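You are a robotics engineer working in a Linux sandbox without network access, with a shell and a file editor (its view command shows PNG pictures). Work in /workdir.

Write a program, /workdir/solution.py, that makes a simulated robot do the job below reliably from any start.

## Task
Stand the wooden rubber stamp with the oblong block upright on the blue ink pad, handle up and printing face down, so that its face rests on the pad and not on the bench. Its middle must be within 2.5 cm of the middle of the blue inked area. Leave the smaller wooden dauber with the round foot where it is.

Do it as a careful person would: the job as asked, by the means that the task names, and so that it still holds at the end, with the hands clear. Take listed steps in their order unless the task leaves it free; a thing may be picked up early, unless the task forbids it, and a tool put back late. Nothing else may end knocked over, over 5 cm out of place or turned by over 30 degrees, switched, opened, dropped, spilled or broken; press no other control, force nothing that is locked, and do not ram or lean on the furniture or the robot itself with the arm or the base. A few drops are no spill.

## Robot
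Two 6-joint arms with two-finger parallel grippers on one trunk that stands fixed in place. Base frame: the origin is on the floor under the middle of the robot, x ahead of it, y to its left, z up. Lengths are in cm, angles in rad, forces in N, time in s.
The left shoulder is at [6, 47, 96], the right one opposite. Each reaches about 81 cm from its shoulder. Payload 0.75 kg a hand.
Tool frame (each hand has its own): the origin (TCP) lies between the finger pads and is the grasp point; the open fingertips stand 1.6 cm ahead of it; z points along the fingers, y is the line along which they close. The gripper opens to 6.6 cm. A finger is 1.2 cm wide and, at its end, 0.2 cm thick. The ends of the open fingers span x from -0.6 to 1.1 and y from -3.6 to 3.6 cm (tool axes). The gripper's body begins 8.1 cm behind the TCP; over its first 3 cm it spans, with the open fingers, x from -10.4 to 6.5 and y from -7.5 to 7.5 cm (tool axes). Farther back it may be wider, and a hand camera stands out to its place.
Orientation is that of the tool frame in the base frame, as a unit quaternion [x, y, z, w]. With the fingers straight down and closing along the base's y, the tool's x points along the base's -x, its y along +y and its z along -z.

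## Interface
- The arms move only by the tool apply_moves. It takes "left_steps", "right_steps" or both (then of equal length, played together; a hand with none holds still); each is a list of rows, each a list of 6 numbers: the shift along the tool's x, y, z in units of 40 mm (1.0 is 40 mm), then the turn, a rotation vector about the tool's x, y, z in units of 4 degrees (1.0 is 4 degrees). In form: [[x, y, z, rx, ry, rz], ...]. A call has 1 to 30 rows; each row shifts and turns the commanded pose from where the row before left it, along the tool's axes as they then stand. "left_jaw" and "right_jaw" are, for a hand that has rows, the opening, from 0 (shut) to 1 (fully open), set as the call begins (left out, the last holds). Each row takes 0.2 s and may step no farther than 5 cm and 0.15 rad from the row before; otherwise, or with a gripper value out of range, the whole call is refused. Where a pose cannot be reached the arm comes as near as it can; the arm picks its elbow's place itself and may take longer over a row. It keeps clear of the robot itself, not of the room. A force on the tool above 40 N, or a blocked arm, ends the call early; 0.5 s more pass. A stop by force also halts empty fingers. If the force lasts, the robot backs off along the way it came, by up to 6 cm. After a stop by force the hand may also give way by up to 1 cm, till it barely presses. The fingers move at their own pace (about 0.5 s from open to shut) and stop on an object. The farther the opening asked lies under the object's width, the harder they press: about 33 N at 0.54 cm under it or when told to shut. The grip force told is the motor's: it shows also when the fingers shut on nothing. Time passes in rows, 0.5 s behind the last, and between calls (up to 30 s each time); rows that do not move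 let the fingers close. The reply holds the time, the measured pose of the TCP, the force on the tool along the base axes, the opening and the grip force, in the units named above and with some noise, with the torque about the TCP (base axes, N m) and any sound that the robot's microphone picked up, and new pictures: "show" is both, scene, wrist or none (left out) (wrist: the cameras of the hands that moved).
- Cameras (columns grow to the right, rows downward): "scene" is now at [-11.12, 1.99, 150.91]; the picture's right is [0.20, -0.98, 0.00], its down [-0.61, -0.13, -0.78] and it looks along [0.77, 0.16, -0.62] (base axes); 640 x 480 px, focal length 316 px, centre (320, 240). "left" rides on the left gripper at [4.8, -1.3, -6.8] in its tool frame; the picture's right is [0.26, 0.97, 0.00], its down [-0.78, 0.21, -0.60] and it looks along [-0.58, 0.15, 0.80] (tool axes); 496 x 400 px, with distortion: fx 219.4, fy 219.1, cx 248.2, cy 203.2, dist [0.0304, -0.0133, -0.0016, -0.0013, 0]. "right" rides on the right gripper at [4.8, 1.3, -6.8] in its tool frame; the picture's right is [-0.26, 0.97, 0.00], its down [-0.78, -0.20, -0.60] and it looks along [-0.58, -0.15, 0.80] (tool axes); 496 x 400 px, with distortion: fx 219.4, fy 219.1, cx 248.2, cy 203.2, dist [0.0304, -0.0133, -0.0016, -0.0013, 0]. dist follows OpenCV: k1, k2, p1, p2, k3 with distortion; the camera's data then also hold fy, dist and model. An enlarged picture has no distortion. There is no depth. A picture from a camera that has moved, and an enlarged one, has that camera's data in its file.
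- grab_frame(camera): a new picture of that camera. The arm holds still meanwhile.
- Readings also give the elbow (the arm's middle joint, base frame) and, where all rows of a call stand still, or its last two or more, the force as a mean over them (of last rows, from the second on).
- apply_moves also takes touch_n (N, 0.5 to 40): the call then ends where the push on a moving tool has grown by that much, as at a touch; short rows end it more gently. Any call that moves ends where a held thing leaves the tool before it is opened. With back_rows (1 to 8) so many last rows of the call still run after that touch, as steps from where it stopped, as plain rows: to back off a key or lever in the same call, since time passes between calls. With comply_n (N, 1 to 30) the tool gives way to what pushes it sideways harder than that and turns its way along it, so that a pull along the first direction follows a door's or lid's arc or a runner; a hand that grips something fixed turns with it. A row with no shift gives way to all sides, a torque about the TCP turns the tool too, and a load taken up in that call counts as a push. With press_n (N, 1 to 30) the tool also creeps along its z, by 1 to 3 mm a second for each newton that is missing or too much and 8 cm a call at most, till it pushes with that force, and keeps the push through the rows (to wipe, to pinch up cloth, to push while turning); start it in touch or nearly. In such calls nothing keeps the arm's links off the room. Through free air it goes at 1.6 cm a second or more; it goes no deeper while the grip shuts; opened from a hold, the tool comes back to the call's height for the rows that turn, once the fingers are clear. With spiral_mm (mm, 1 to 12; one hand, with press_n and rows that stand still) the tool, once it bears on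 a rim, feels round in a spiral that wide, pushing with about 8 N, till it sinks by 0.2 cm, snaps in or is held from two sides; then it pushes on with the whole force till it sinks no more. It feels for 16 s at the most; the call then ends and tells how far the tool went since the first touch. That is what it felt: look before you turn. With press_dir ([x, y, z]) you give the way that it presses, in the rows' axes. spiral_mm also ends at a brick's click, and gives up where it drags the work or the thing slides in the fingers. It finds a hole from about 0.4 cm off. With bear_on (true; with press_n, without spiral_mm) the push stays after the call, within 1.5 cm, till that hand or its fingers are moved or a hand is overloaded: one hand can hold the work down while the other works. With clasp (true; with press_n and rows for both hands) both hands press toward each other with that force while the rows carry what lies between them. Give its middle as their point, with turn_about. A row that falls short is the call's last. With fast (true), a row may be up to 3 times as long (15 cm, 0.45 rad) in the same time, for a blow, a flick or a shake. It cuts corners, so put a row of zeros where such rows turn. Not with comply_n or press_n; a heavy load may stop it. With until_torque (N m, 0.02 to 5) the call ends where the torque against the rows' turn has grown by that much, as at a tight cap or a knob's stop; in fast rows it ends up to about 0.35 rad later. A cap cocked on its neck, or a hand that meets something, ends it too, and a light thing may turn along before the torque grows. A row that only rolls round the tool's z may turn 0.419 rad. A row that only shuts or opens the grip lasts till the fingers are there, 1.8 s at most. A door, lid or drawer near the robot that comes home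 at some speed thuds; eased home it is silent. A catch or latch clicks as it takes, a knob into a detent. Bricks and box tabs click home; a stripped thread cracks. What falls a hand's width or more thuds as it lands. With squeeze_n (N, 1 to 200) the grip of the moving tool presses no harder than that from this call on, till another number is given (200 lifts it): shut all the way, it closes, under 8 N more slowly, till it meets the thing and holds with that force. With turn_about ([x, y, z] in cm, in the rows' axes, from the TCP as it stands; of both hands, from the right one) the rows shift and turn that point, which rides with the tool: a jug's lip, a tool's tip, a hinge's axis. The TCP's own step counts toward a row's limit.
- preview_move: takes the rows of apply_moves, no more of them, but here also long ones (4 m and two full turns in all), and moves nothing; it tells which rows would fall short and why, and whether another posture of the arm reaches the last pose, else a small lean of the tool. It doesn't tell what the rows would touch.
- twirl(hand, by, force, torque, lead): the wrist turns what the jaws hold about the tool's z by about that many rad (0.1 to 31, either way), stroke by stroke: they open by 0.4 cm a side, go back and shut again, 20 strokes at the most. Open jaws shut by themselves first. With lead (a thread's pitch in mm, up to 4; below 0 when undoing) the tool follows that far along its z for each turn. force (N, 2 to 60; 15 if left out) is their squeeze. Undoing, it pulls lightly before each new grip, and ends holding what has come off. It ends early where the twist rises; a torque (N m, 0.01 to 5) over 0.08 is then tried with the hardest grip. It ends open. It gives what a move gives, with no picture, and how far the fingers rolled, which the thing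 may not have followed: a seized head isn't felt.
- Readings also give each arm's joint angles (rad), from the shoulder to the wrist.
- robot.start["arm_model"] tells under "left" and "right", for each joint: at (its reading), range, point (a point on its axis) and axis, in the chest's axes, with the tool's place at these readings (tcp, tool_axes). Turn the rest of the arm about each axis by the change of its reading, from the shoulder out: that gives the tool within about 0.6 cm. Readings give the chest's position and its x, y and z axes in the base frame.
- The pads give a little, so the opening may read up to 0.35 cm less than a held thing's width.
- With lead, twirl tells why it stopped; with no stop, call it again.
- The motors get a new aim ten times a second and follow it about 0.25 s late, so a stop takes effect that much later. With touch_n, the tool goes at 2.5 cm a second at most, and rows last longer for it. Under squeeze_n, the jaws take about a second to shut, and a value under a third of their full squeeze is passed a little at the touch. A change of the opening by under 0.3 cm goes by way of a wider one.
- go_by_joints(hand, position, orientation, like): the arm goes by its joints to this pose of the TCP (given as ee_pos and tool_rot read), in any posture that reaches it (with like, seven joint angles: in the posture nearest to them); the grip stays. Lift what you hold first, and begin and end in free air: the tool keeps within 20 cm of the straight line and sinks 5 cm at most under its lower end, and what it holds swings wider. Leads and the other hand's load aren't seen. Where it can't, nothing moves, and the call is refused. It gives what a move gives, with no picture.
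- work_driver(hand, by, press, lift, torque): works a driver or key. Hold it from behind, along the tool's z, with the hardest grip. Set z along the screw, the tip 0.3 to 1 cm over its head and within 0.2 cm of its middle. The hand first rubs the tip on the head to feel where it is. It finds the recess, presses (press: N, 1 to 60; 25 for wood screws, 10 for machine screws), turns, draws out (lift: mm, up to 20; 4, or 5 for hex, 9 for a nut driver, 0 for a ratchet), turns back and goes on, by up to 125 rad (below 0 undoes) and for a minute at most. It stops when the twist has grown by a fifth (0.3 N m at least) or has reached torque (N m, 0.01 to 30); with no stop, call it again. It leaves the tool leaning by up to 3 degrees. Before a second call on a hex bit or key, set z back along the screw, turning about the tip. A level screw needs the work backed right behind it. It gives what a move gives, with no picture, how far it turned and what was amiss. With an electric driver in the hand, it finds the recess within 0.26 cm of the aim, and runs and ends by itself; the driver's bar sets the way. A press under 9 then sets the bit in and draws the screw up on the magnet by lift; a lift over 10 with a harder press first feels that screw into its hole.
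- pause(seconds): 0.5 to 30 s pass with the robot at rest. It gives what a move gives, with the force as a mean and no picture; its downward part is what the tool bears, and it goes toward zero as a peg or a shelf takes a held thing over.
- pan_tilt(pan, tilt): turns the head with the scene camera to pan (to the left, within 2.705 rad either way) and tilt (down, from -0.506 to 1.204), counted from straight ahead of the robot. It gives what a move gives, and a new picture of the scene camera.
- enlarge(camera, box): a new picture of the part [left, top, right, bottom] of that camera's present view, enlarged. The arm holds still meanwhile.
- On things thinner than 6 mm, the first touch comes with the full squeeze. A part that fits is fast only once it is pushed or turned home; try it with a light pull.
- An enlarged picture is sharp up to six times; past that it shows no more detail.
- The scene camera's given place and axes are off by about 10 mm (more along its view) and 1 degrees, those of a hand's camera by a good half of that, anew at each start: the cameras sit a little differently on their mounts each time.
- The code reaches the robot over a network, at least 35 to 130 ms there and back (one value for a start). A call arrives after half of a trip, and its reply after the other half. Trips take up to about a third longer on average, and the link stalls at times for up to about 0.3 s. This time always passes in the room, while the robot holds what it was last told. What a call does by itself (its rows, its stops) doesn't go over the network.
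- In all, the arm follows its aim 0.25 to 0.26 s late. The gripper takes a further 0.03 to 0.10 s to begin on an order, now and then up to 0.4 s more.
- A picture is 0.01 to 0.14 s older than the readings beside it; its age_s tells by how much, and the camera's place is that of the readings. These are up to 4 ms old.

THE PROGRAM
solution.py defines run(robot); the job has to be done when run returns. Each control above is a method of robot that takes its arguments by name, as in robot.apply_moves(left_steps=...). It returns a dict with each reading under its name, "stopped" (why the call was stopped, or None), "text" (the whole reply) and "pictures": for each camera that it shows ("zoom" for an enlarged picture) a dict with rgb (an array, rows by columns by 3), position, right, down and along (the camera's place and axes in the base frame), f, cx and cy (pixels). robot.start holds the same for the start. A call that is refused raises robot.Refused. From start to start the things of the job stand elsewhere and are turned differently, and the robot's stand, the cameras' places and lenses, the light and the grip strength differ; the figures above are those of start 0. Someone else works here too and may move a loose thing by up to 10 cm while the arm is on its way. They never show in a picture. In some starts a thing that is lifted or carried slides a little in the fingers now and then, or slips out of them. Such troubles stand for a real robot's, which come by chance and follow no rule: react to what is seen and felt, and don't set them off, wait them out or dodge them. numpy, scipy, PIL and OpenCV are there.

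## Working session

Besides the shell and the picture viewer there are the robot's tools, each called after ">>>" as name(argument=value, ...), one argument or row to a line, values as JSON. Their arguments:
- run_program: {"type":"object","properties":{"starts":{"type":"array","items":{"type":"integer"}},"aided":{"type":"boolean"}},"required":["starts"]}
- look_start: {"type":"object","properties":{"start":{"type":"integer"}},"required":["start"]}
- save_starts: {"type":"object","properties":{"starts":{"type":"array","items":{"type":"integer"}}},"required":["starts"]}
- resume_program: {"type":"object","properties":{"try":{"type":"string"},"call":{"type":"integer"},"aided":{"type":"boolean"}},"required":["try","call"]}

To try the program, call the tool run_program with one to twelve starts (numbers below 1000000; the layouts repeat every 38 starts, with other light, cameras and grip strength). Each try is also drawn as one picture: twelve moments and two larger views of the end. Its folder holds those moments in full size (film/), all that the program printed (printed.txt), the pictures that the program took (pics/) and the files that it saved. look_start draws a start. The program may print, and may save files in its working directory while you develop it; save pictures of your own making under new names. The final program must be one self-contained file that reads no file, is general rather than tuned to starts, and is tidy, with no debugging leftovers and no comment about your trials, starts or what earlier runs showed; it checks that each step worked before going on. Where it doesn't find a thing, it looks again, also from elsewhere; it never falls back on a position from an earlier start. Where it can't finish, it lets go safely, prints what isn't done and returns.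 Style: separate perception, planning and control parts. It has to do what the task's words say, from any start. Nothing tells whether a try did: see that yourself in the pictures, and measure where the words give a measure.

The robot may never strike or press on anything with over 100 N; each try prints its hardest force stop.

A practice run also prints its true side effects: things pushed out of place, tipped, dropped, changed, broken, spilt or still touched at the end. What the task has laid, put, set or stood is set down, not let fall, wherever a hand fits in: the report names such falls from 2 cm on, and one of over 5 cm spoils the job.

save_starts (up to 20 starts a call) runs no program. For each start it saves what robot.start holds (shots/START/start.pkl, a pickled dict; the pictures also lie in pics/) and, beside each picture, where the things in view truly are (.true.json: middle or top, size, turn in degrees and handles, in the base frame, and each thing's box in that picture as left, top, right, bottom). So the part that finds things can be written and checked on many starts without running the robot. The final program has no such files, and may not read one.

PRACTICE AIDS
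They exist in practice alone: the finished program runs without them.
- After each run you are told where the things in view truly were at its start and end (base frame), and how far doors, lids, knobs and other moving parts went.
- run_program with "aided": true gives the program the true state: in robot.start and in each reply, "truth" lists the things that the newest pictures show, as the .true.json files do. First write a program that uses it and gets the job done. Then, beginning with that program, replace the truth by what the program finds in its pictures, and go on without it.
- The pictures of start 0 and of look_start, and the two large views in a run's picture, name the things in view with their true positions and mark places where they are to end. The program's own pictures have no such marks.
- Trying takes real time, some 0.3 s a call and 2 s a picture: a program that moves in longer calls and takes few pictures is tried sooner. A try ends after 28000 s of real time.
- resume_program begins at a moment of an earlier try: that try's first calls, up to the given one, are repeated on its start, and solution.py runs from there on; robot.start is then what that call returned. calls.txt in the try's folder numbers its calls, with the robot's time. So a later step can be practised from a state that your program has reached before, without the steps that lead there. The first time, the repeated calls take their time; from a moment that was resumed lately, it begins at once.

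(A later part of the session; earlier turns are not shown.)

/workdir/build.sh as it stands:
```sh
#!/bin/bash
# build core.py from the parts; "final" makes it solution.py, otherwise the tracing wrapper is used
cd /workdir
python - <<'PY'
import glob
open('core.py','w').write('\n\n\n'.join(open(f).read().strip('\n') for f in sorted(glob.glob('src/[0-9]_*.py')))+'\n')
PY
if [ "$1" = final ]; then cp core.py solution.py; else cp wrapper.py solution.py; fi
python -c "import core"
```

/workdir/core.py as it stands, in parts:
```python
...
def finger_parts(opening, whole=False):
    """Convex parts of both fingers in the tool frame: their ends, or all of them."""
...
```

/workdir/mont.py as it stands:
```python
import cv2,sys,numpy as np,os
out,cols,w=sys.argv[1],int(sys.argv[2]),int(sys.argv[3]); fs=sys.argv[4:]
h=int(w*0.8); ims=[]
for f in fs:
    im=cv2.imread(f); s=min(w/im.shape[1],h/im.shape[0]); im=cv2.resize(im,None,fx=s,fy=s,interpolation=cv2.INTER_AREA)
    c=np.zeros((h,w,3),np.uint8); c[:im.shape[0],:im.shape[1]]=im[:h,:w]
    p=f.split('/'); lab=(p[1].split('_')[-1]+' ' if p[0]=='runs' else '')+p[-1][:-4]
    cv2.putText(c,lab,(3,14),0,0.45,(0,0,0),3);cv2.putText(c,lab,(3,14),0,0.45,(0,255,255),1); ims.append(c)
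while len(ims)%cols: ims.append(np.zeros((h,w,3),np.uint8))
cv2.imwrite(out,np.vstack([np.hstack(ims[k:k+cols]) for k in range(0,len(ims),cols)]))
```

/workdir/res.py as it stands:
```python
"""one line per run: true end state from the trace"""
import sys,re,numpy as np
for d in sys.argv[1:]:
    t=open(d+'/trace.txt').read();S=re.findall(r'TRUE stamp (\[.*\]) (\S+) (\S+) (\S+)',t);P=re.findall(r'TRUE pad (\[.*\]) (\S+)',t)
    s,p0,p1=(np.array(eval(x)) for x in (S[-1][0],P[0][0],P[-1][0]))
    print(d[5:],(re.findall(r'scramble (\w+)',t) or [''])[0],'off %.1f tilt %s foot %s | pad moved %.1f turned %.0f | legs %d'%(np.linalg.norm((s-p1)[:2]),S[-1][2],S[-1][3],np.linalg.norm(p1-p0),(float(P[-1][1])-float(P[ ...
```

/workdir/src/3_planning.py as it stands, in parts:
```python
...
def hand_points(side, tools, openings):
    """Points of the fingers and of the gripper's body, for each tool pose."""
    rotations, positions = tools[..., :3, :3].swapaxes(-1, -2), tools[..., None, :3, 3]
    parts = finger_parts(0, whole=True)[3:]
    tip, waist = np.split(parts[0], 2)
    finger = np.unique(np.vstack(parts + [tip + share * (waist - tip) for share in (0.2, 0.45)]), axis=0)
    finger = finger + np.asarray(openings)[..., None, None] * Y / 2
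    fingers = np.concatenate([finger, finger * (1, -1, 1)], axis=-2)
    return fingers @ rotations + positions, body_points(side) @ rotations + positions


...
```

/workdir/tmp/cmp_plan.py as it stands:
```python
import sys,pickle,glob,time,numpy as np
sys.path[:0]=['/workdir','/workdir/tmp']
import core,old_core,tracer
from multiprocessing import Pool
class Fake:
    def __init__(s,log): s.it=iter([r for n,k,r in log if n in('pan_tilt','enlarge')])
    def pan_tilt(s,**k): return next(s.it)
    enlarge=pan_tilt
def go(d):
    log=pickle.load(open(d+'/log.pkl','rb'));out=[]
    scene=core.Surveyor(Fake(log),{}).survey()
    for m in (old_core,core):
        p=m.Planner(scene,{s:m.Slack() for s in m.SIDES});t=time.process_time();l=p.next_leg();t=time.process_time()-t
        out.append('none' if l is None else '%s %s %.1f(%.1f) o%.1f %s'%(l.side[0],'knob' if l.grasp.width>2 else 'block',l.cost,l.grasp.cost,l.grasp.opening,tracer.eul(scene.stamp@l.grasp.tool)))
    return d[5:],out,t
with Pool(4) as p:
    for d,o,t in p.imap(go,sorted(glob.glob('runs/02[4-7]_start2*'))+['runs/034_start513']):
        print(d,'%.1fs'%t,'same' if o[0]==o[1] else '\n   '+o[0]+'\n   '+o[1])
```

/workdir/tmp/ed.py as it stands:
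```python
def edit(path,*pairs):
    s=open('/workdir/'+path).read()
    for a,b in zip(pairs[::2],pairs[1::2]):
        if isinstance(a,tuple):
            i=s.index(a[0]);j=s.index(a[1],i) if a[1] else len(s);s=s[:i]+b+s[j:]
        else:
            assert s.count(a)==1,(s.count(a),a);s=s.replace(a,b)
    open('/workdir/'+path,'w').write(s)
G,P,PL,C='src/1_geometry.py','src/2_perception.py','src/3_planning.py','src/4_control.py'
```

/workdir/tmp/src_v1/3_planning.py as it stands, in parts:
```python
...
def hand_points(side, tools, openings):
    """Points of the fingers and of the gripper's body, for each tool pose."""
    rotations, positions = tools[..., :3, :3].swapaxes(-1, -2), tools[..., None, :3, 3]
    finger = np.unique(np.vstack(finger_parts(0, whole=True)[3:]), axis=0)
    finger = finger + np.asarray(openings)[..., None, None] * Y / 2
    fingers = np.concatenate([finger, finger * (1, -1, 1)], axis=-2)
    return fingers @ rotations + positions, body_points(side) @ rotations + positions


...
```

View /workdir/tmp/m215.png

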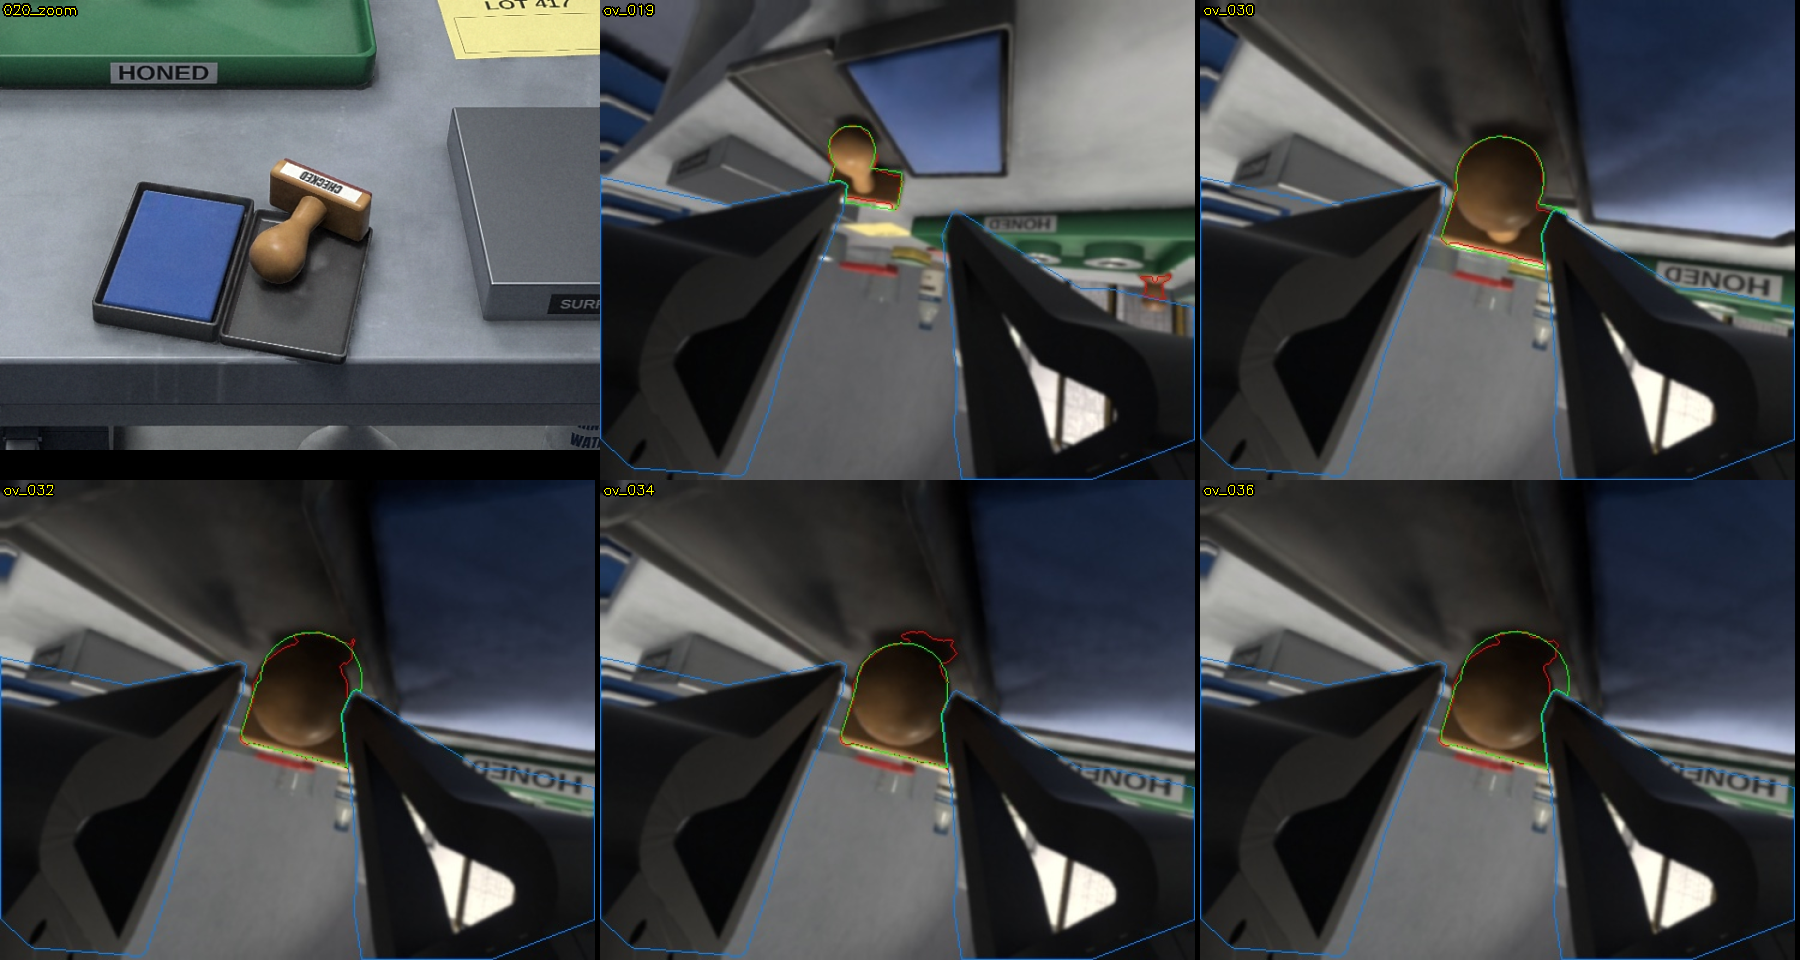

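```bash
cd /workdir && python - <<'E'
import sys; sys.path.insert(0,'tmp')
from ed import *
edit(PL,'''    finger = np.unique(np.vstack(finger_parts(0, whole=True)[3:]), axis=0)
''','''    parts = finger_parts(0, whole=True)[3:]
    tip, waist = np.split(parts[0], 2)
    finger = np.unique(np.vstack(parts + [tip + share * (waist - tip) for share in (0.2, 0.45)]), axis=0)
''')
E
./build.sh; OMP_NUM_THREADS=1 OPENBLAS_NUM_THREADS=1 timeout 550 python tmp/cmp_plan.py | grep -v same; python res.py runs/038_*
```

```text
025_start203 1.2s 
   r block 5.3(0.7) o4.2 [ 65.95 -10.46  87.31] az7 dip39 roll3
   r block 6.6(1.1) o4.2 [ 65.94 -10.48  87.7 ] az7 dip36 roll3
025_start207 1.7s 
   r block 4.8(0.2) o4.2 [ 54.49 -13.95  86.34] az1 dip42 roll0
   r block 4.8(0.2) o4.2 [ 54.52 -13.95  86.36] az1 dip46 roll0
025_start211 1.1s 
   r block 10.5(2.5) o3.2 [67.47 -7.81 89.01] az14 dip43 roll3
   r block 14.3(5.3) o3.2 [66.76 -7.78 89.59] az2 dip40 roll-1
026_start215 1.2s 
   l knob 1.7(0.9) o4.3 [56.2  -4.24 88.28] az-47 dip42 roll0
   r block 5.0(0.3) o4.2 [59.46 -9.4  88.97] az42 dip56 roll-14
026_start216 1.6s 
   l knob 2.2(0.1) o5.2 [57.3   2.12 88.17] az-83 dip46 roll-0
   l knob 2.5(0.1) o5.2 [57.32  2.03 88.01] az-88 dip38 roll0
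026_start224 1.2s 
   l knob 0.3(0.2) o5.2 [57.87 13.43 87.73] az-85 dip50 roll0
   l knob 0.5(0.1) o5.2 [57.88 13.5  87.7 ] az-90 dip42 roll-0
027_start230 1.1s 
   l knob 0.1(0.1) o5.2 [55.16 15.29 86.78] az-99 dip46 roll0
   l knob 0.1(0.1) o5.2 [55.16 15.32 86.77] az-99 dip42 roll-0
027_start233 1.2s 
   l knob 0.6(0.6) o5.2 [57.34  5.88 89.36] az-71 dip46 roll-0
   l knob 0.6(0.4) o5.2 [57.3   6.05 89.49] az-76 dip42 roll-0
034_start513 1.3s 
   r block 8.2(2.0) o4.2 [60.67 -3.87 86.52] az7 dip34 roll5
   r block 8.6(2.0) o4.2 [60.67 -3.87 86.52] az7 dip34 roll5
038_start171  off 0.8 tilt 0 foot 86.4 | pad moved 0.9 turned 3 | legs 2 []
038_start203  off 1.3 tilt 0 foot 86.4 | pad moved 1.0 turned -1 | legs 2 []
038_start209  off 0.5 tilt 0 foot 86.4 | pad moved 0.2 turned 1 | legs 2 []
038_start215  off 0.1 tilt 0 foot 86.4 | pad moved 2.7 turned 1 | legs 3 ['the fingers catch on somet']
038_start223  off 0.2 tilt 0 foot 86.4 | pad moved 0.2 turned 0 | legs 1 []
038_start25  off 1.3 tilt 0 foot 86.4 | pad moved 4.7 turned 2 | legs 3 ['the fingers catch on somet', 'stopped in row 6 (left han']
038_start513  off 0.6 tilt 0 foot 86.4 | pad moved 0.4 turned 1 | legs 2 []
038_start57  off 0.9 tilt 0 foot 86.4 | pad moved 2.1 turned 6 | legs 2 []
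```

```bash
cd /workdir && rm -f stress.txt && ls *.txt 2>/dev/null; cat solution.py
```

```text
import sys; sys.path.insert(0,'/workdir')
import tracer
def run(robot): tracer.run(robot)
```

>>> run_program(
  starts=[211,135,173,203,51,215,25,513,216,229,224,233],
  aided=true,
)

```text
start 211: the program ran to its end; ended at 219 s after 143 calls; force stops 0; side effects: none; picture: runs/039_start211/film.png
truly, at the start (base frame, cm): rubber stamp middle [68.0, -4.4, 87.1], turned -5.0 degrees; ink pad top [59.0, -4.7, 86.4], turned -62.0 degrees; ink pad middle [62.2, -3.0, 85.8], turned -62.0 degrees; surface plate middle [65.8, -21.0, 86.5], turned -90.0 degrees
truly, at the end (base frame, cm): rubber stamp middle [58.3, -4.3, 90.3], turned -61.0 degrees; ink pad top [58.9, -4.6, 86.4], turned -61.0 degrees
truly, parts that move: vice jaw slides from 0 (shut) to 80 (open) mm: -0 at the start, -0 to -0 on the way, -0 at the end; vice screw bar turns from 0 (shut) to 200 (open) degrees: -0 at the start, -0 to -0 on the way, -0 at the end
Starting over: the hand does not get to the stamp.
Starting over: the stamp is not where it was.
Done: the stamp stands on the pad, 0.4 cm from the middle of the ink.

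start 135: the program ran to its end; ended at 192 s after 125 calls; force stops 0; side effects: none; picture: runs/039_start135/film.png
truly, at the start (base frame, cm): rubber stamp middle [68.0, -4.4, 87.1], turned -5.0 degrees; ink pad top [59.0, -4.7, 86.4], turned -62.0 degrees
truly, at the end (base frame, cm): rubber stamp middle [58.4, -4.7, 90.3], turned -65.0 degrees; ink pad top [58.9, -4.6, 86.4], turned -61.0 degrees
truly, parts that move: vice jaw slides from 0 (shut) to 80 (open) mm: -0 at the start, -0 to -0 on the way, -0 at the end; vice screw bar turns from 0 (shut) to 200 (open) degrees: -0 at the start, -0 to -0 on the way, -0 at the end
Starting over: the hand does not get to the stamp.
Done: the stamp stands on the pad, 0.3 cm from the middle of the ink.

start 173: the program ran to its end; ended at 149 s after 104 calls; force stops 1, the hardest at 40 N; side effects: none; picture: runs/039_start173/film.png
truly, at the start (base frame, cm): rubber stamp middle [68.0, -4.4, 87.1], turned -5.0 degrees; ink pad top [59.0, -4.7, 86.4], turned -62.0 degrees; ink pad middle [62.2, -3.0, 85.8], turned -62.0 degrees
truly, at the end (base frame, cm): rubber stamp middle [57.9, -5.0, 90.3], turned -73.0 degrees; ink pad top [58.8, -4.4, 86.4], turned -59.0 degrees
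truly, parts that move: vice jaw slides from 0 (shut) to 80 (open) mm: -0 at the start, -0 to -0 on the way, -0 at the end; vice screw bar turns from 0 (shut) to 200 (open) degrees: -0 at the start, -0 to -0 on the way, -0 at the end
Done: the stamp stands on the pad, 0.9 cm from the middle of the ink.

start 203: the program ran to its end; ended at 163 s after 109 calls; force stops 0; side effects: none; picture: runs/039_start203/film.png
truly, at the start (base frame, cm): rubber stamp middle [67.0, -5.0, 86.8], turned 1.0 degrees; ink pad top [59.8, -2.4, 86.4], turned -77.0 degrees
truly, at the end (base frame, cm): rubber stamp middle [59.2, -2.1, 90.3], turned -65.0 degrees; ink pad top [59.7, -2.3, 86.4], turned -77.0 degrees
truly, parts that move: vice jaw slides from 0 (shut) to 80 (open) mm: -0 at the start, -0 to -0 on the way, -0 at the end; vice screw bar turns from 0 (shut) to 200 (open) degrees: -0 at the start, -0 to -0 on the way, -0 at the end
Done: the stamp stands on the pad, 0.4 cm from the middle of the ink.

start 51: the program ran to its end; ended at 307 s after 217 calls; force stops 0; side effects: none; picture: runs/039_start51/film.png
truly, at the start (base frame, cm): rubber stamp middle [67.0, -5.0, 86.8], turned 1.0 degrees; ink pad top [59.8, -2.4, 86.4], turned -77.0 degrees; ink pad middle [63.3, -1.6, 85.8], turned -77.0 degrees
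truly, at the end (base frame, cm): rubber stamp middle [59.2, -2.5, 90.3], turned -65.0 degrees; ink pad top [59.6, -2.4, 86.4], turned -78.0 degrees
truly, parts that move: vice jaw slides from 0 (shut) to 80 (open) mm: -0 at the start, -0 to -0 on the way, -0 at the end; vice screw bar turns from 0 (shut) to 200 (open) degrees: -0 at the start, -0 to -0 on the way, -0 at the end
Starting over: the fingers catch on something.
Starting over: the stamp is not where it was.
Starting over: the stamp is not where it was.
Done: the stamp stands on the pad, 0.2 cm from the middle of the ink.

start 215: the program ran to its end; ended at 161 s after 94 calls; force stops 0; side effects: none; picture: runs/039_start215/film.png
truly, at the start (base frame, cm): rubber stamp middle [56.2, -7.6, 87.2], turned 58.0 degrees; ink pad top [55.2, -0.6, 86.4], turned 166.0 degrees; ink pad middle [54.4, -4.1, 85.8], turned 166.0 degrees; surface plate middle [58.9, -26.0, 86.5], turned -90.0 degrees
truly, at the end (base frame, cm): rubber stamp middle [55.3, -0.3, 90.3], turned -178.0 degrees; ink pad top [55.3, -0.7, 86.4], turned 166.0 degrees; surface plate middle [58.9, -26.0, 86.5], turned -90.0 degrees
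Starting over: the stamp is not where it was.
Starting over: the stamp is not where it was.
Starting over: the stamp is not where it was.
Done: the stamp stands on the pad, 0.7 cm from the middle of the ink.

start 25: the program ran to its end; ended at 170 s after 117 calls; force stops 0; side effects: none; picture: runs/039_start25/film.png
truly, at the start (base frame, cm): rubber stamp middle [56.2, -7.6, 87.2], turned 58.0 degrees; ink pad top [55.2, -0.6, 86.4], turned 166.0 degrees; ink pad middle [54.4, -4.1, 85.8], turned 166.0 degrees; surface plate middle [58.9, -26.0, 86.5], turned -90.0 degrees
truly, at the end (base frame, cm): rubber stamp middle [55.4, -0.9, 90.3], turned 142.0 degrees; ink pad top [55.3, -0.6, 86.4], turned 166.0 degrees; surface plate middle [58.9, -26.0, 86.5], turned -90.0 degrees
truly, parts that move: vice jaw slides from 0 (shut) to 80 (open) mm: -0 at the start, -0 to -0 on the way, -0 at the end; vice screw bar turns from 0 (shut) to 200 (open) degrees: -0 at the start, -0 to -0 on the way, -0 at the end
Done: the stamp stands on the pad, 0.4 cm from the middle of the ink.

start 513: the program ran to its end; ended at 257 s after 159 calls; force stops 0; side effects: none; picture: runs/039_start513/film.png
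truly, at the start (base frame, cm): rubber stamp middle [61.8, -1.7, 86.8], turned 4.0 degrees; ink pad top [56.3, 1.8, 86.4], turned -87.0 degrees; ink pad middle [59.9, 2.0, 85.8], turned -87.0 degrees
truly, at the end (base frame, cm): rubber stamp middle [56.1, 0.7, 90.3], turned -69.0 degrees; ink pad top [56.6, 0.9, 86.4], turned -84.0 degrees; surface plate middle [63.0, -22.3, 86.5], turned -90.0 degrees
truly, parts that move: vice jaw slides from 0 (shut) to 80 (open) mm: -0 at the start, -0 to -0 on the way, -0 at the end; vice screw bar turns from 0 (shut) to 200 (open) degrees: -0 at the start, -0 to -0 on the way, -0 at the end
Starting over: stopped in row 6 (right hand): the held thing left the tool; the commanded pose is now the measured one.
Starting over: the stamp is not where it was.
Done: the stamp stands on the pad, 0.4 cm from the middle of the ink.

start 216: the program ran to its end; ended at 102 s after 70 calls; force stops 0; side effects: none; picture: runs/039_start216/film.png
truly, at the start (base frame, cm): rubber stamp middle [57.4, -0.9, 87.4], turned 12.0 degrees; ink pad top [53.0, 2.6, 86.4], turned -26.0 degrees; ink pad middle [54.6, 5.9, 85.8], turned -26.0 degrees; surface plate middle [58.5, -21.0, 86.5], turned -90.0 degrees
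truly, at the end (base frame, cm): rubber stamp middle [52.9, 2.3, 90.3], turned -118.0 degrees; ink pad top [53.0, 2.6, 86.4], turned -26.0 degrees; surface plate middle [58.5, -21.0, 86.5], turned -90.0 degrees
truly, parts that move: pulse button slides from 0 (shut) to 4 (open) mm: -0 at the start, -0 to -0 on the way, -0 at the end
Done: the stamp stands on the pad, 0.3 cm from the middle of the ink.

start 229: the program ran to its end; ended at 100 s after 64 calls; force stops 0; side effects: none; picture: runs/039_start229/film.png
truly, at the start (base frame, cm): rubber stamp middle [58.6, -2.4, 88.0], turned 63.0 degrees; ink pad top [59.0, -3.5, 86.4], turned 95.0 degrees; ink pad middle [55.4, -3.8, 85.8], turned 95.0 degrees; surface plate middle [63.0, -22.2, 86.5], turned -90.0 degrees
truly, at the end (base frame, cm): rubber stamp middle [58.9, -3.5, 90.3], turned -64.0 degrees; ink pad top [59.0, -3.5, 86.4], turned 95.0 degrees; surface plate middle [63.0, -22.2, 86.5], turned -90.0 degrees
Done: the stamp stands on the pad, 0.1 cm from the middle of the ink.

start 224: the program ran to its end; ended at 98 s after 63 calls; force stops 1, the hardest at 40 N; side effects: none; picture: runs/039_start224/film.png
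truly, at the start (base frame, cm): rubber stamp middle [56.2, 11.2, 87.4], turned -5.0 degrees; ink pad top [59.4, 16.5, 86.4], turned 30.0 degrees; surface plate middle [57.8, -6.0, 86.5], turned -90.0 degrees; ink pad middle [57.6, 19.6, 85.8], turned 30.0 degrees
truly, at the end (base frame, cm): rubber stamp middle [59.2, 16.3, 90.3], turned -140.0 degrees; ink pad top [59.4, 16.5, 86.4], turned 30.0 degrees
Done: the stamp stands on the pad, 0.1 cm from the middle of the ink.

start 233: the program ran to its end; ended at 91 s after 61 calls; force stops 0; side effects: none; picture: runs/039_start233/film.png
truly, at the start (base frame, cm): rubber stamp middle [57.9, 3.6, 87.5], turned 0.0 degrees; ink pad top [59.5, 10.8, 86.4], turned 90.0 degrees; surface plate middle [59.0, -16.0, 86.5], turned -90.0 degrees; ink pad middle [55.9, 10.8, 85.8], turned 90.0 degrees
truly, at the end (base frame, cm): rubber stamp middle [59.6, 10.7, 90.3], turned -102.0 degrees; ink pad top [59.5, 10.8, 86.4], turned 90.0 degrees
Done: the stamp stands on the pad, 0.3 cm from the middle of the ink.
```

```bash
cd /workdir && python res.py runs/039_*; for s in 215 51; do echo == $s; grep -E 'LEG|PRINT|STAMP|track|TRUE|slack|  --|pad match' runs/039_start$s/trace.txt | cut -c1-150 | head -75; done
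```

```text
039_start135  off 0.5 tilt 0 foot 86.4 | pad moved 0.1 turned 1 | legs 3 ['the hand does not get to t']
039_start173  off 1.1 tilt 0 foot 86.4 | pad moved 0.4 turned 3 | legs 2 []
039_start203  off 0.5 tilt 0 foot 86.4 | pad moved 0.1 turned 0 | legs 2 []
039_start211  off 0.7 tilt 0 foot 86.4 | pad moved 0.1 turned 1 | legs 4 ['the hand does not get to t', 'the stamp is not where it ']
039_start215  off 0.4 tilt 0 foot 86.4 | pad moved 0.1 turned 0 | legs 1 ['the stamp is not where it ', 'the stamp is not where it ', 'the stamp is not where it ']
039_start216  off 0.3 tilt 0 foot 86.4 | pad moved 0.0 turned 0 | legs 1 []
039_start224  off 0.3 tilt 0 foot 86.4 | pad moved 0.0 turned 0 | legs 1 []
039_start229  off 0.1 tilt 0 foot 86.4 | pad moved 0.0 turned 0 | legs 1 []
039_start233  off 0.1 tilt 0 foot 86.4 | pad moved 0.0 turned 0 | legs 1 []
039_start25  off 0.3 tilt 0 foot 86.4 | pad moved 0.1 turned 0 | legs 2 []
039_start51  off 0.4 tilt 0 foot 86.4 | pad moved 0.2 turned -1 | legs 5 ['the fingers catch on somet', 'the stamp is not where it ', 'the stamp is not where it ']
039_start513  off 0.5 tilt 0 foot 86.4 | pad moved 0.9 turned 3 | legs 4 ['stopped in row 6 (right ha', 'the stamp is not where it ']
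== 215
      TRUE stamp [56.2, -7.6, 87.2] 58.0 95 85.2
      TRUE pad [55.2, -0.6, 86.4] 166.0
  pad match 0.984 [57.21  1.35 87.16] yaw 168
  STAMP match 0.925 mid [58.36 -5.61 88.06] yaw 59 tilt 97 roll 2
  LEG right block cost 5.0 (grasp 0.2) open 4.2 [59.54 -9.42 88.91] az47 dip57 roll-14 -> relay [ 64.36 -48.8   87.96] az60 dip60 roll-0 [1.2s]
  -- hover
    track#19 stamp match 0.578 at [ 2.02  6.13 12.79] jump [3.74 0.84 0.25] twist [ 20.23 -13.65  -5.93]
PRINT Starting over: the stamp is not where it was.
  -- break_off
  -- let_go
  pad match 0.984 [57.2   1.35 87.17] yaw 168
  STAMP match 0.923 mid [58.36 -5.61 88.05] yaw 59 tilt 97 roll 2
  LEG right block cost 6.3 (grasp 1.0) open 4.2 [59.43 -9.42 89.68] az49 dip52 roll-12 -> relay [ 64.35 -48.83  88.76] az60 dip55 roll0 [1.4s]
  -- hover
    track#31 stamp match 0.531 at [ 2.89  6.92 13.4 ] jump [3.65 1.18 0.18] twist [15.84 -6.01 -1.68]
PRINT Starting over: the stamp is not where it was.
  -- break_off
  -- let_go
  pad match 0.985 [57.24  1.35 87.13] yaw 168
  STAMP match 0.926 mid [58.41 -5.61 88.01] yaw 59 tilt 97 roll 2
  LEG right block cost 7.3 (grasp 0.2) open 4.2 [59.59 -9.42 88.86] az47 dip57 roll-14 -> relay [ 64.36 -48.8   87.93] az60 dip60 roll-0 [1.2s]
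  -- hover
    track#43 stamp match 0.570 at [ 2.93  6.66 13.57] jump [3.72 0.88 0.23] twist [ 18.61 -16.74  -5.5 ]
PRINT Starting over: the stamp is not where it was.
  -- break_off
  -- let_go
  pad match 0.982 [57.18  1.35 87.19] yaw 168
  STAMP match 0.923 mid [58.34 -5.61 88.07] yaw 59 tilt 97 roll 2
  LEG left knob cost 7.8 (grasp 3.0) open 4.3 [56.01 -3.85 88.68] az-56 dip42 roll0 -> PAD [56.88  2.31 93.89] az-67 dip36 roll-149 [1.3s]
  -- hover
    track#55 stamp match 0.922 at [-1.69 -2.36 12.61] jump [-1.45 -2.5   1.43] twist [-0.23 -2.29 -1.36]
    slack [-1.18 -2.88 -0.27] [-1.89 -0.45  0.89]
  LEG left knob cost 7.9 (grasp 3.0) open 4.3 [56.01 -3.85 88.68] az-56 dip42 roll0 -> PAD [56.88  2.31 93.89] az-67 dip36 roll-149 [1.2s]
  -- take
  -- approach
    track#58 stamp match 0.946 at [1.5  0.19 4.94] jump [ 0.29  0.16 -0.53] twist [ 0.26 -1.49  1.3 ]
    slack [-1.4  -2.26 -0.16] [-2.29 -1.2   0.37]
    track#60 stamp match 0.948 at [0.91 0.34 2.25] jump [-0.12  0.06 -0.19] twist [ 0.97  0.28 -0.47]
    slack [-1.38 -2.17  0.07] [-2.36 -0.98  0.27]
      TRUE pad [55.3, -0.6, 86.4] 166.0
    track#62 stamp match 0.939 at [0.08 0.06 1.3 ] jump [-0.17 -0.03  0.12] twist [ 1.72 -0.59 -1.28]
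    slack [-1.29 -2.35  0.11] [-2.36 -0.98  0.27]
  -- grip
      TRUE stamp [56.1, -7.7, 87.2] 55.0 95 85.2
  -- lift
      TRUE stamp [56.3, -7.7, 87.9] 55.0 96 85.9
      TRUE stamp [56.3, -7.9, 90.5] 52.0 98 88.4
  -- carry
      TRUE stamp [56.4, -7.9, 90.5] 52.0 98 88.4
      TRUE stamp [59.8, 5.9, 95.3] 180.0 5 91.1
      TRUE stamp [59.7, 6.4, 95.5] -177.0 1 91.5
    track#71 pad match 0.981 at [-1.49  7.93 11.88] jump [-0.68 -0.03 -0.57] twist [1.08 2.75 0.87]
    slack [-1.42 -1.15 -0.13] [-4.18 -2.04 -0.21]
      TRUE stamp [55.2, -0.6, 93.0] -178.0 2 89.0
  -- set_down
      TRUE stamp [55.3, -0.4, 92.7] -178.0 3 88.7
      TRUE stamp [55.2, -0.3, 91.5] -178.0 2 87.5
      TRUE stamp [55.2, -0.1, 90.8] -178.0 1 86.8
      TRUE stamp [55.1, -0.1, 90.6] -178.0 1 86.7
      TRUE stamp [55.1, -0.1, 90.3] -178.0 1 86.4
      TRUE stamp [55.1, -0.2, 90.3] -178.0 1 86.4
      TRUE pad [55.3, -0.7, 86.4] 166.0
      TRUE stamp [55.2, -0.2, 90.3] -178.0 1 86.4
      TRUE stamp [55.3, -0.2, 90.3] -178.0 1 86.4
      TRUE stamp [55.3, -0.3, 90.3] -177.0 1 86.4
      TRUE stamp [55.3, -0.2, 90.3] -178.0 0 86.4
  -- let_go
      TRUE stamp [55.3, -0.3, 90.3] -178.0 0 86.4
  pad match 0.978 [57.15  1.35 87.22] yaw 168
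  STAMP match 0.885 mid [57.64  1.82 91.1 ] yaw 6 tilt 0 roll 0
PRINT Done: the stamp stands on the pad, 0.7 cm from the middle of the ink.
== 51
      TRUE stamp [67.0, -5.0, 86.8] 1.0 86 84.9
      TRUE pad [59.8, -2.4, 86.4] -77.0
  pad match 0.981 [58.93 -2.22 86.06] yaw -78
  STAMP match 0.899 mid [66.18 -4.94 86.61] yaw 0 tilt 86 roll -2
  LEG right block cost 6.5 (grasp 1.1) open 4.2 [63.46 -8.14 87.77] az8 dip36 roll5 -> relay [ 64.29 -51.94  87.57] az60 dip35 roll-0 [1.2s]
  -- hover
    track#19 stamp match 0.799 at [-1.77  3.33 15.12] jump [-0.47 -1.86  1.53] twist [-2.8  -6.42  1.36]
    slack [ 1.01 -2.25 -2.09] [ 2.69 -4.97  0.79]
  LEG right block cost 6.5 (grasp 1.1) open 4.2 [63.46 -8.14 87.77] az8 dip36 roll5 -> relay [ 66.22 -55.14  87.57] az45 dip35 roll-0 [1.1s]
  -- take
  -- approach
    track#22 stamp match 0.831 at [-0.97  5.69  7.36] jump [-1.8   0.29 -0.04] twist [-5.46  0.75  0.89]
    slack [ 2.46 -2.4  -0.96] [ 4.57 -4.61  2.83]
    track#24 stamp match 0.889 at [0.28 5.44 7.05] jump [-0.14  0.38 -0.44] twist [-1.66  0.05  0.38]
    slack [ 2.27 -2.2  -0.68] [ 5.19 -4.58  3.4 ]
    track#26 stamp match 0.822 at [-0.61  5.29  4.55] jump [-0.46  0.26 -0.17] twist [ 0.18 -3.76 -2.02]
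    slack [ 2.4  -1.97 -0.24] [ 4.91 -5.49  3.53]
    track#28 stamp match 0.930 at [0.31 5.42 4.39] jump [ 0.21 -0.   -0.24] twist [0.55 1.84 1.45]
    slack [ 2.01 -1.96 -0.24] [ 5.06 -5.02  3.29]
    track#30 stamp match 0.917 at [-0.58  4.91  4.73] jump [-0.11 -0.08  0.3 ] twist [-2.54  1.64 -0.05]
    slack [ 2.55 -2.13 -0.39] [ 5.33 -4.67  3.81]
    track#32 stamp match 0.889 at [-0.23  5.35  4.55] jump [-0.06  0.2  -0.2 ] twist [-0.46 -2.58 -1.78]
    slack [ 2.48 -1.99 -0.24] [ 5.13 -5.31  4.05]
    track#34 stamp match 0.676 at [-1.21  5.18  2.92] jump [-0.67  0.09 -0.58] twist [ 0.01 -1.34  0.14]
    slack [ 2.38 -1.97  0.57] [ 5.13 -5.31  4.05]
      TRUE stamp [66.9, -5.0, 86.8] 1.0 86 84.9
      TRUE pad [59.7, -2.4, 86.4] -78.0
    track#36 stamp match 0.924 at [-0.63  5.25  3.08] jump [ 1.09 -0.07  0.17] twist [ 4.53 -0.09 -1.46]
    slack [ 1.6  -1.84 -0.06] [ 5.13 -5.31  4.05]
  -- let_go
      TRUE stamp [66.8, -5.1, 86.8] 1.0 86 84.9
      TRUE pad [59.6, -2.4, 86.4] -78.0
  -- approach
    track#43 stamp match 0.909 at [1.46 4.21 8.1 ] jump [ 0.56 -0.73  0.31] twist [1.3  1.94 2.86]
    slack [ 1.47 -2.42 -0.71] [ 5.8  -4.1   2.82]
    track#45 stamp match 0.880 at [0.88 4.87 8.12] jump [-0.25 -0.06  0.31] twist [-0.29 -0.21  1.13]
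    slack [ 1.82 -2.48 -0.81] [ 6.35 -4.12  2.61]
    track#47 stamp match 0.844 at [-0.23  5.5   5.01] jump [-0.51  0.41  0.09] twist [-1.07 -2.01 -2.92]
    slack [ 2.36 -2.15 -0.38] [ 6.   -4.68  3.12]
  -- let_go
  -- approach
    track#53 stamp match 0.920 at [2.08 4.77 7.37] jump [ 0.73 -0.19 -0.57] twist [1.86 2.33 2.04]
    slack [ 1.38 -2.28 -0.52] [ 6.16 -3.35  1.91]
    track#55 stamp match 0.877 at [1.03 4.83 8.13] jump [-0.02 -0.15  0.32] twist [ 0.23 -1.1  -0.04]
    slack [ 1.58 -2.37 -0.78] [ 6.14 -3.89  1.77]
    track#57 stamp match 0.853 at [-0.16  5.18  5.34] jump [-0.49  0.23  0.14] twist [-1.03 -0.89 -1.41]
    slack [ 2.1  -2.2  -0.46] [ 6.04 -4.15  2.12]
    track#59 stamp match 0.900 at [0.58 5.08 4.9 ] jump [ 0.13  0.11 -0.28] twist [-0.41  0.26 -0.4 ]
    slack [ 1.85 -2.14 -0.37] [ 6.01 -4.11  2.25]
    track#61 stamp match 0.838 at [-0.73  5.26  3.76] jump [-0.26  0.19  0.12] twist [-2.01 -0.3  -3.06]
    slack [ 2.41 -2.06 -0.13] [ 6.01 -4.11  2.25]
  -- let_go
PRINT Starting over: the fingers catch on something.
  -- break_off
  -- let_go
  pad match 0.983 [58.75 -2.26 86.08] yaw -78
  STAMP match 0.890 mid [65.99 -5.03 86.63] yaw -1 tilt 86 roll -3
  LEG right block cost 7.5 (grasp 1.0) open 4.2 [63.25 -8.17 87.85] az2 dip37 roll4 -> relay [ 63.22 -55.14  87.6 ] az45 dip35 roll-0 [1.0s]
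  -- hover
    track#76 stamp match 0.815 at [ 2.26  4.48 13.58] jump [ 1.97 -0.95 -0.  ] twist [ 0.76 -1.36 -0.35]
    slack [ 0.98 -2.75 -1.86] [ 5.45 -5.16  1.8 ]
  LEG right block cost 7.5 (grasp 1.0) open 4.2 [63.25 -8.17 87.85] az2 dip37 roll4 -> relay [ 63.22 -55.14  87.6 ] az45 dip35 roll-0 [1.2s]
  -- take
  -- approach
    track#79 stamp match 0.850 at [-0.12  5.78  7.3 ] jump [-1.15  0.47  0.19] twist [-1.08 -0.97 -0.71]
    slack [ 1.92 -2.43 -1.13] [ 5.47 -5.71  2.39]
    track#81 stamp match 0.876 at [0.63 5.46 6.97] jump [ 0.    0.13 -0.23] twist [-0.43 -0.49 -0.23]
    slack [ 1.75 -2.34 -1.03] [ 5.5  -5.98  2.61]
    track#83 stamp match 0.799 at [-0.17  5.69  4.31] jump [-0.51  0.26  0.  ] twist [-0.17 -4.81 -3.69]
    slack [ 2.18 -2.14 -0.56] [ 4.79 -7.03  2.95]
    track#85 stamp match 0.905 at [0.38 5.4  3.98] jump [ 0.25 -0.03 -0.33] twist [0.76 2.78 2.54]
    slack [ 1.63 -2.11 -0.58] [ 5.15 -6.35  2.55]
    track#87 stamp match 0.789 at [-0.51  5.13  4.19] jump [-0.41 -0.04  0.23] twist [-0.64 -4.57 -0.8 ]
    slack [ 2.05 -2.2  -0.59] [ 4.9  -7.11  2.54]
    track#89 stamp match 0.853 at [-0.4   5.44  3.99] jump [ 0.1  -0.01 -0.17] twist [1.67 0.47 1.84]
```

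```bash
cd /workdir && for s in 211 513; do echo == $s; grep -E 'LEG|PRINT|STAMP|track|TRUE|slack|  --|pad match|held#|INK' runs/039_start$s/trace.txt | cut -c1-150 | head -70; done
```

```text
== 211
      TRUE stamp [68.0, -4.4, 87.1] -5.0 94 84.5
      TRUE pad [59.0, -4.7, 86.4] -62.0
  pad match 0.983 [60.8  -4.96 86.3 ] yaw -62
  STAMP match 0.904 mid [70.02 -4.83 87.02] yaw -3 tilt 92 roll -13
  LEG right block cost 13.5 (grasp 5.3) open 3.2 [66.71 -7.77 89.54] az1 dip39 roll-1 -> relay [ 66.86 -46.68  88.16] az60 dip26 roll-0 [1.0s]
  -- hover
    track#19 stamp match 0.913 at [ 0.28  3.94 14.96] jump [ 1.34 -1.5   0.63] twist [-1.98  1.75 -5.23]
    slack [ 0.26 -1.97 -0.88] [-2.19  1.44  3.88]
  LEG right block cost 11.4 (grasp 5.3) open 3.2 [66.76 -7.76 89.58] az1 dip42 roll-1 -> relay [ 63.88 -46.65  88.22] az60 dip29 roll0 [0.9s]
  -- take
  -- approach
    track#22 stamp match 0.934 at [1.04 6.22 8.16] jump [ 0.39  0.97 -0.42] twist [2.43 2.73 0.54]
    slack [-0.37 -0.77 -0.59] [-2.91  2.72  2.77]
    track#24 stamp match 0.935 at [0.93 4.89 8.87] jump [ 0.12 -0.08  0.05] twist [ 0.61  0.65 -0.28]
    slack [-0.39 -0.79 -0.61] [-3.24  3.02  2.63]
    track#26 stamp match 0.931 at [0.17 5.52 5.81] jump [-0.13  0.17 -0.01] twist [ 0.99  0.71 -0.22]
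    slack [-0.35 -0.56 -0.4 ] [-3.44  3.16  2.5 ]
    track#28 stamp match 0.928 at [-0.4   5.6   4.96] jump [ 0.04 -0.05  0.09] twist [ 0.43  0.27 -0.9 ]
    slack [-0.28 -0.59 -0.38] [-3.44  3.16  2.5 ]
    track#30 stamp match 0.937 at [-0.62  5.52  4.72] jump [0.05 0.   0.02] twist [ 0.71  0.08 -0.92]
    slack [-0.29 -0.55 -0.33] [-3.44  3.16  2.5 ]
    track#32 stamp match 0.928 at [-1.29  5.72  4.41] jump [ 0.17 -0.02  0.05] twist [-0.17  1.86 -1.44]
    slack [-0.21 -0.6  -0.32] [-3.44  3.16  2.5 ]
    track#34 stamp match 0.936 at [-1.2   5.48  4.57] jump [0.21 0.02 0.  ] twist [ 0.23  0.18 -1.97]
    slack [-0.24 -0.58 -0.33] [-3.44  3.16  2.5 ]
PRINT Starting over: the hand does not get to the stamp.
  -- break_off
  -- let_go
  pad match 0.980 [60.84 -4.96 86.26] yaw -62
  STAMP match 0.912 mid [70.03 -4.83 87.  ] yaw -3 tilt 91 roll -13
  LEG right block cost 15.8 (grasp 5.3) open 3.2 [66.74 -7.78 89.53] az2 dip39 roll-1 -> relay [ 63.86 -46.68  88.12] az60 dip26 roll-0 [0.9s]
  -- hover
    track#46 stamp match 0.910 at [ 0.41  4.36 15.86] jump [-0.03 -0.76  0.51] twist [-0.9  -1.04 -0.4 ]
    slack [ 0.13 -1.54 -0.83] [-3.15  2.38  3.28]
  LEG right block cost 13.8 (grasp 5.3) open 3.2 [66.74 -7.78 89.53] az2 dip39 roll-1 -> relay [ 63.86 -46.68  88.12] az60 dip26 roll-0 [1.1s]
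  -- take
  -- approach
    track#49 stamp match 0.933 at [1.12 6.14 8.12] jump [ 0.12  0.63 -0.38] twist [1.71 1.2  0.63]
    slack [-0.35 -0.75 -0.53] [-3.52  2.93  2.42]
    track#51 stamp match 0.933 at [0.87 5.01 8.76] jump [-0.   -0.18  0.02] twist [ 0.48 -0.13 -0.27]
    slack [-0.35 -0.89 -0.51] [-3.77  2.84  2.33]
    track#53 stamp match 0.929 at [0.46 5.57 5.7 ] jump [-0.03  0.19 -0.07] twist [ 0.6   0.38 -0.13]
    slack [-0.41 -0.66 -0.37] [-3.89  2.92  2.24]
    track#55 stamp match 0.929 at [-0.29  5.    4.54] jump [0.   0.04 0.08] twist [ 0.12  0.47 -1.02]
    slack [-0.29 -0.62 -0.32] [-3.89  2.92  2.24]
  -- grip
      TRUE stamp [67.8, -4.1, 87.3] 5.0 90 85.0
      TRUE pad [58.9, -4.6, 86.4] -61.0
  -- lift
    INK above 0.0 (all 40)
      TRUE stamp [68.0, -4.0, 88.7] 5.0 90 86.5
      TRUE stamp [68.2, -3.9, 90.6] 5.0 89 88.4
    INK above 0.0 (all 43)
  -- carry
    held#61 match 0.936 pinch [-0.16 -0.17  1.83] twist [-6.8  -1.19 -2.45]
      TRUE stamp [65.7, -40.8, 92.2] 51.0 91 90.0
      TRUE stamp [64.8, -44.0, 87.6] 51.0 90 85.7
    held#64 match 0.929 pinch [-0.13 -0.19  1.84] twist [ 0.   -0.06  0.06]
  -- set_down
      TRUE stamp [64.7, -44.1, 86.9] 51.0 89 84.9
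      TRUE stamp [65.2, -44.3, 86.8] 51.0 90 84.9
      TRUE stamp [65.3, -44.3, 86.8] 50.0 91 84.8
      TRUE stamp [65.3, -44.4, 86.7] 51.0 91 84.9
      TRUE stamp [65.3, -44.4, 86.6] 51.0 90 84.9
      TRUE stamp [65.4, -44.4, 86.6] 51.0 90 84.9
  -- let_go
      TRUE stamp [65.4, -44.5, 86.6] 51.0 89 84.9
  pad match 0.978 [60.74 -4.86 86.28] yaw -62
  STAMP match 0.921 mid [ 66.26 -44.37  86.5 ] yaw 51 tilt 90 roll -0
  LEG right knob cost 0.2 (grasp 0.1) open 5.2 [ 64.34 -42.81  87.04] az-39 dip50 roll-0 -> PAD [60.37 -5.21 92.65] az43 dip41 roll-180 [1.1s]
== 513
      TRUE stamp [61.8, -1.7, 86.8] 4.0 86 84.9
      TRUE pad [56.3, 1.8, 86.4] -87.0
  pad match 0.983 [57.91  3.08 84.73] yaw -87
  STAMP match 0.921 mid [63.64 -0.46 85.23] yaw 4 tilt 86 roll 1
  LEG right block cost 8.3 (grasp 2.0) open 4.2 [60.67 -3.87 86.52] az7 dip34 roll5 -> relay [ 64.08 -46.3   86.53] az60 dip35 roll-0 [1.4s]
  -- hover
    track#20 stamp match 0.829 at [-1.45  3.7  11.86] jump [-0.45 -1.93 -1.77] twist [-0.24 -4.64 -2.87]
    slack [-1.32 -2.16  0.7 ] [-1.51 -3.91  1.25]
  LEG right block cost 8.1 (grasp 2.0) open 4.2 [60.67 -3.87 86.52] az7 dip34 roll5 -> relay [ 64.08 -46.3   86.53] az60 dip35 roll-0 [1.3s]
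  -- take
  -- approach
    track#23 stamp match 0.861 at [0.93 5.42 7.59] jump [-0.37  0.14 -0.07] twist [-1.48 -0.21 -0.58]
    slack [-1.03 -2.16  0.99] [-1.35 -4.04  2.02]
    track#25 stamp match 0.876 at [-0.18  5.36  4.68] jump [-0.39  0.09 -0.2 ] twist [ 1.04 -4.82 -0.49]
    slack [-1.15 -2.05  1.29] [-1.46 -5.13  1.82]
    track#27 stamp match 0.894 at [-0.81  5.17  4.06] jump [-0.23 -0.16  0.58] twist [0.08 3.67 0.36]
    slack [-0.5  -2.15  1.28] [-1.46 -5.13  1.82]
      TRUE stamp [62.3, -1.5, 86.8] 5.0 86 84.9
      TRUE pad [56.6, 1.8, 86.4] -86.0
    track#29 stamp match 0.870 at [-0.7   5.25  3.58] jump [-0.01  0.15 -0.07] twist [ 1.92 -1.14 -1.24]
    slack [-0.67 -1.95  1.49] [-1.46 -5.13  1.82]
  -- grip
      TRUE stamp [62.5, -1.6, 87.0] 6.0 89 85.1
      TRUE pad [56.8, 1.1, 86.5] -84.0
  -- let_go
      TRUE stamp [62.5, -2.0, 86.9] 10.0 86 84.9
      TRUE pad [56.8, 1.1, 86.4] -84.0
  -- approach
    track#37 stamp match 0.909 at [1.52 4.96 7.65] jump [ 0.6  -0.63  0.03] twist [-3.32  5.03 -3.05]
    slack [-0.24 -2.82  1.34] [-2.11 -2.77  4.14]
    track#39 stamp match 0.864 at [2.22 5.27 7.82] jump [ 0.25  0.24 -0.14] twist [-2.13  2.55 -1.72]
    slack [-0.09 -2.74  1.41] [-2.41 -1.59  5.57]
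    track#41 stamp match 0.953 at [0.13 5.52 4.79] jump [-0.01  0.16 -0.14] twist [-0.24  1.09 -0.29]
    slack [-0.15 -2.61  1.57] [-2.46 -1.35  5.66]
    track#43 stamp match 0.944 at [0.76 5.12 4.94] jump [ 0.15  0.03 -0.04] twist [-0.42  1.96 -0.05]
    slack [-0.18 -2.6   1.54] [-2.47 -0.91  5.77]
    track#45 stamp match 0.937 at [-0.7   5.47  3.73] jump [-0.02 -0.    0.02] twist [0.23 1.44 0.79]
    slack [-0.19 -2.58  1.56] [-2.47 -0.91  5.77]
    track#47 stamp match 0.935 at [-0.16  5.28  3.7 ] jump [ 0.05 -0.    0.03] twist [1.22 0.83 0.18]
    slack [-0.29 -2.53  1.59] [-2.47 -0.91  5.77]
  -- grip
      TRUE stamp [62.5, -2.0, 86.9] 11.0 87 85.0
  -- lift
    INK above 0.0 (all 34)
      TRUE stamp [62.4, -2.6, 86.8] 3.0 85 84.9
PRINT Starting over: stopped in row 6 (right hand): the held thing left the tool; the commanded pose is now the measured one.
  -- break_off
  -- let_go
  pad match 0.983 [58.36  2.35 84.76] yaw -84
  STAMP match 0.912 mid [63.99 -1.44 85.38] yaw 3 tilt 85 roll -2
  LEG right block cost 8.0 (grasp 2.0) open 4.2 [61.03 -4.81 86.8 ] az6 dip37 roll6 -> relay [ 64.08 -46.3   86.56] az60 dip35 roll-0 [1.3s]
  -- hover
    track#62 stamp match 0.872 at [ 0.79  5.25 14.69] jump [ 0.42 -0.11  0.46] twist [-0.74 -4.9   2.92]
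    slack [-0.96 -2.74 -0.08] [ 0.12 -4.54  4.6 ]
  LEG right block cost 8.0 (grasp 2.0) open 4.2 [61.03 -4.81 86.8 ] az6 dip37 roll6 -> relay [ 64.08 -46.3   86.56] az60 dip35 roll-0 [1.4s]
  -- take
  -- approach
    track#65 stamp match 0.848 at [-0.05  6.1   7.59] jump [-0.94  0.48  0.05] twist [-1.21  0.06  0.39]
    slack [-0.29 -2.39  0.56] [ 0.63 -4.49  4.99]
    track#67 stamp match 0.874 at [0.99 5.25 7.54] jump [ 0.08  0.01 -0.23] twist [0.05 0.1  0.63]
    slack [-0.56 -2.4   0.6 ] [ 0.86 -4.4   4.79]
    track#69 stamp match 0.876 at [-0.08  5.42  4.9 ] jump [-0.34  0.19 -0.06] twist [ 0.6  -0.26  0.05]
    slack [-0.47 -2.2   0.95] [ 0.8  -4.45  4.67]
    track#71 stamp match 0.912 at [-0.51  5.3   3.57] jump [-0.02  0.07  0.06] twist [ 0.73  1.42 -0.35]
    slack [-0.42 -2.1   1.07] [ 0.8  -4.45  4.67]
  -- grip
      TRUE stamp [62.3, -2.6, 86.9] 7.0 84 84.9
      TRUE pad [56.6, 0.9, 86.4] -84.0
  -- lift
    INK above 0.0 (all 35)
```

```bash
cd /workdir && grep -A1 -m1 -e '-- grip' runs/039_start513/trace.txt | cut -c1-100; python mont.py tmp/m51.png 4 490 runs/039_start215/ov_019.jpg runs/039_start215/ov_031.jpg runs/039_start51/ov_0{19,22,24,26,28,34,36,43,47,61}.jpg
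```

```text
  -- grip
      #30 t51.1 r rows4 p[60.11, -5.74, 87.78] F[-6 -6  4] w1.86/29 
```

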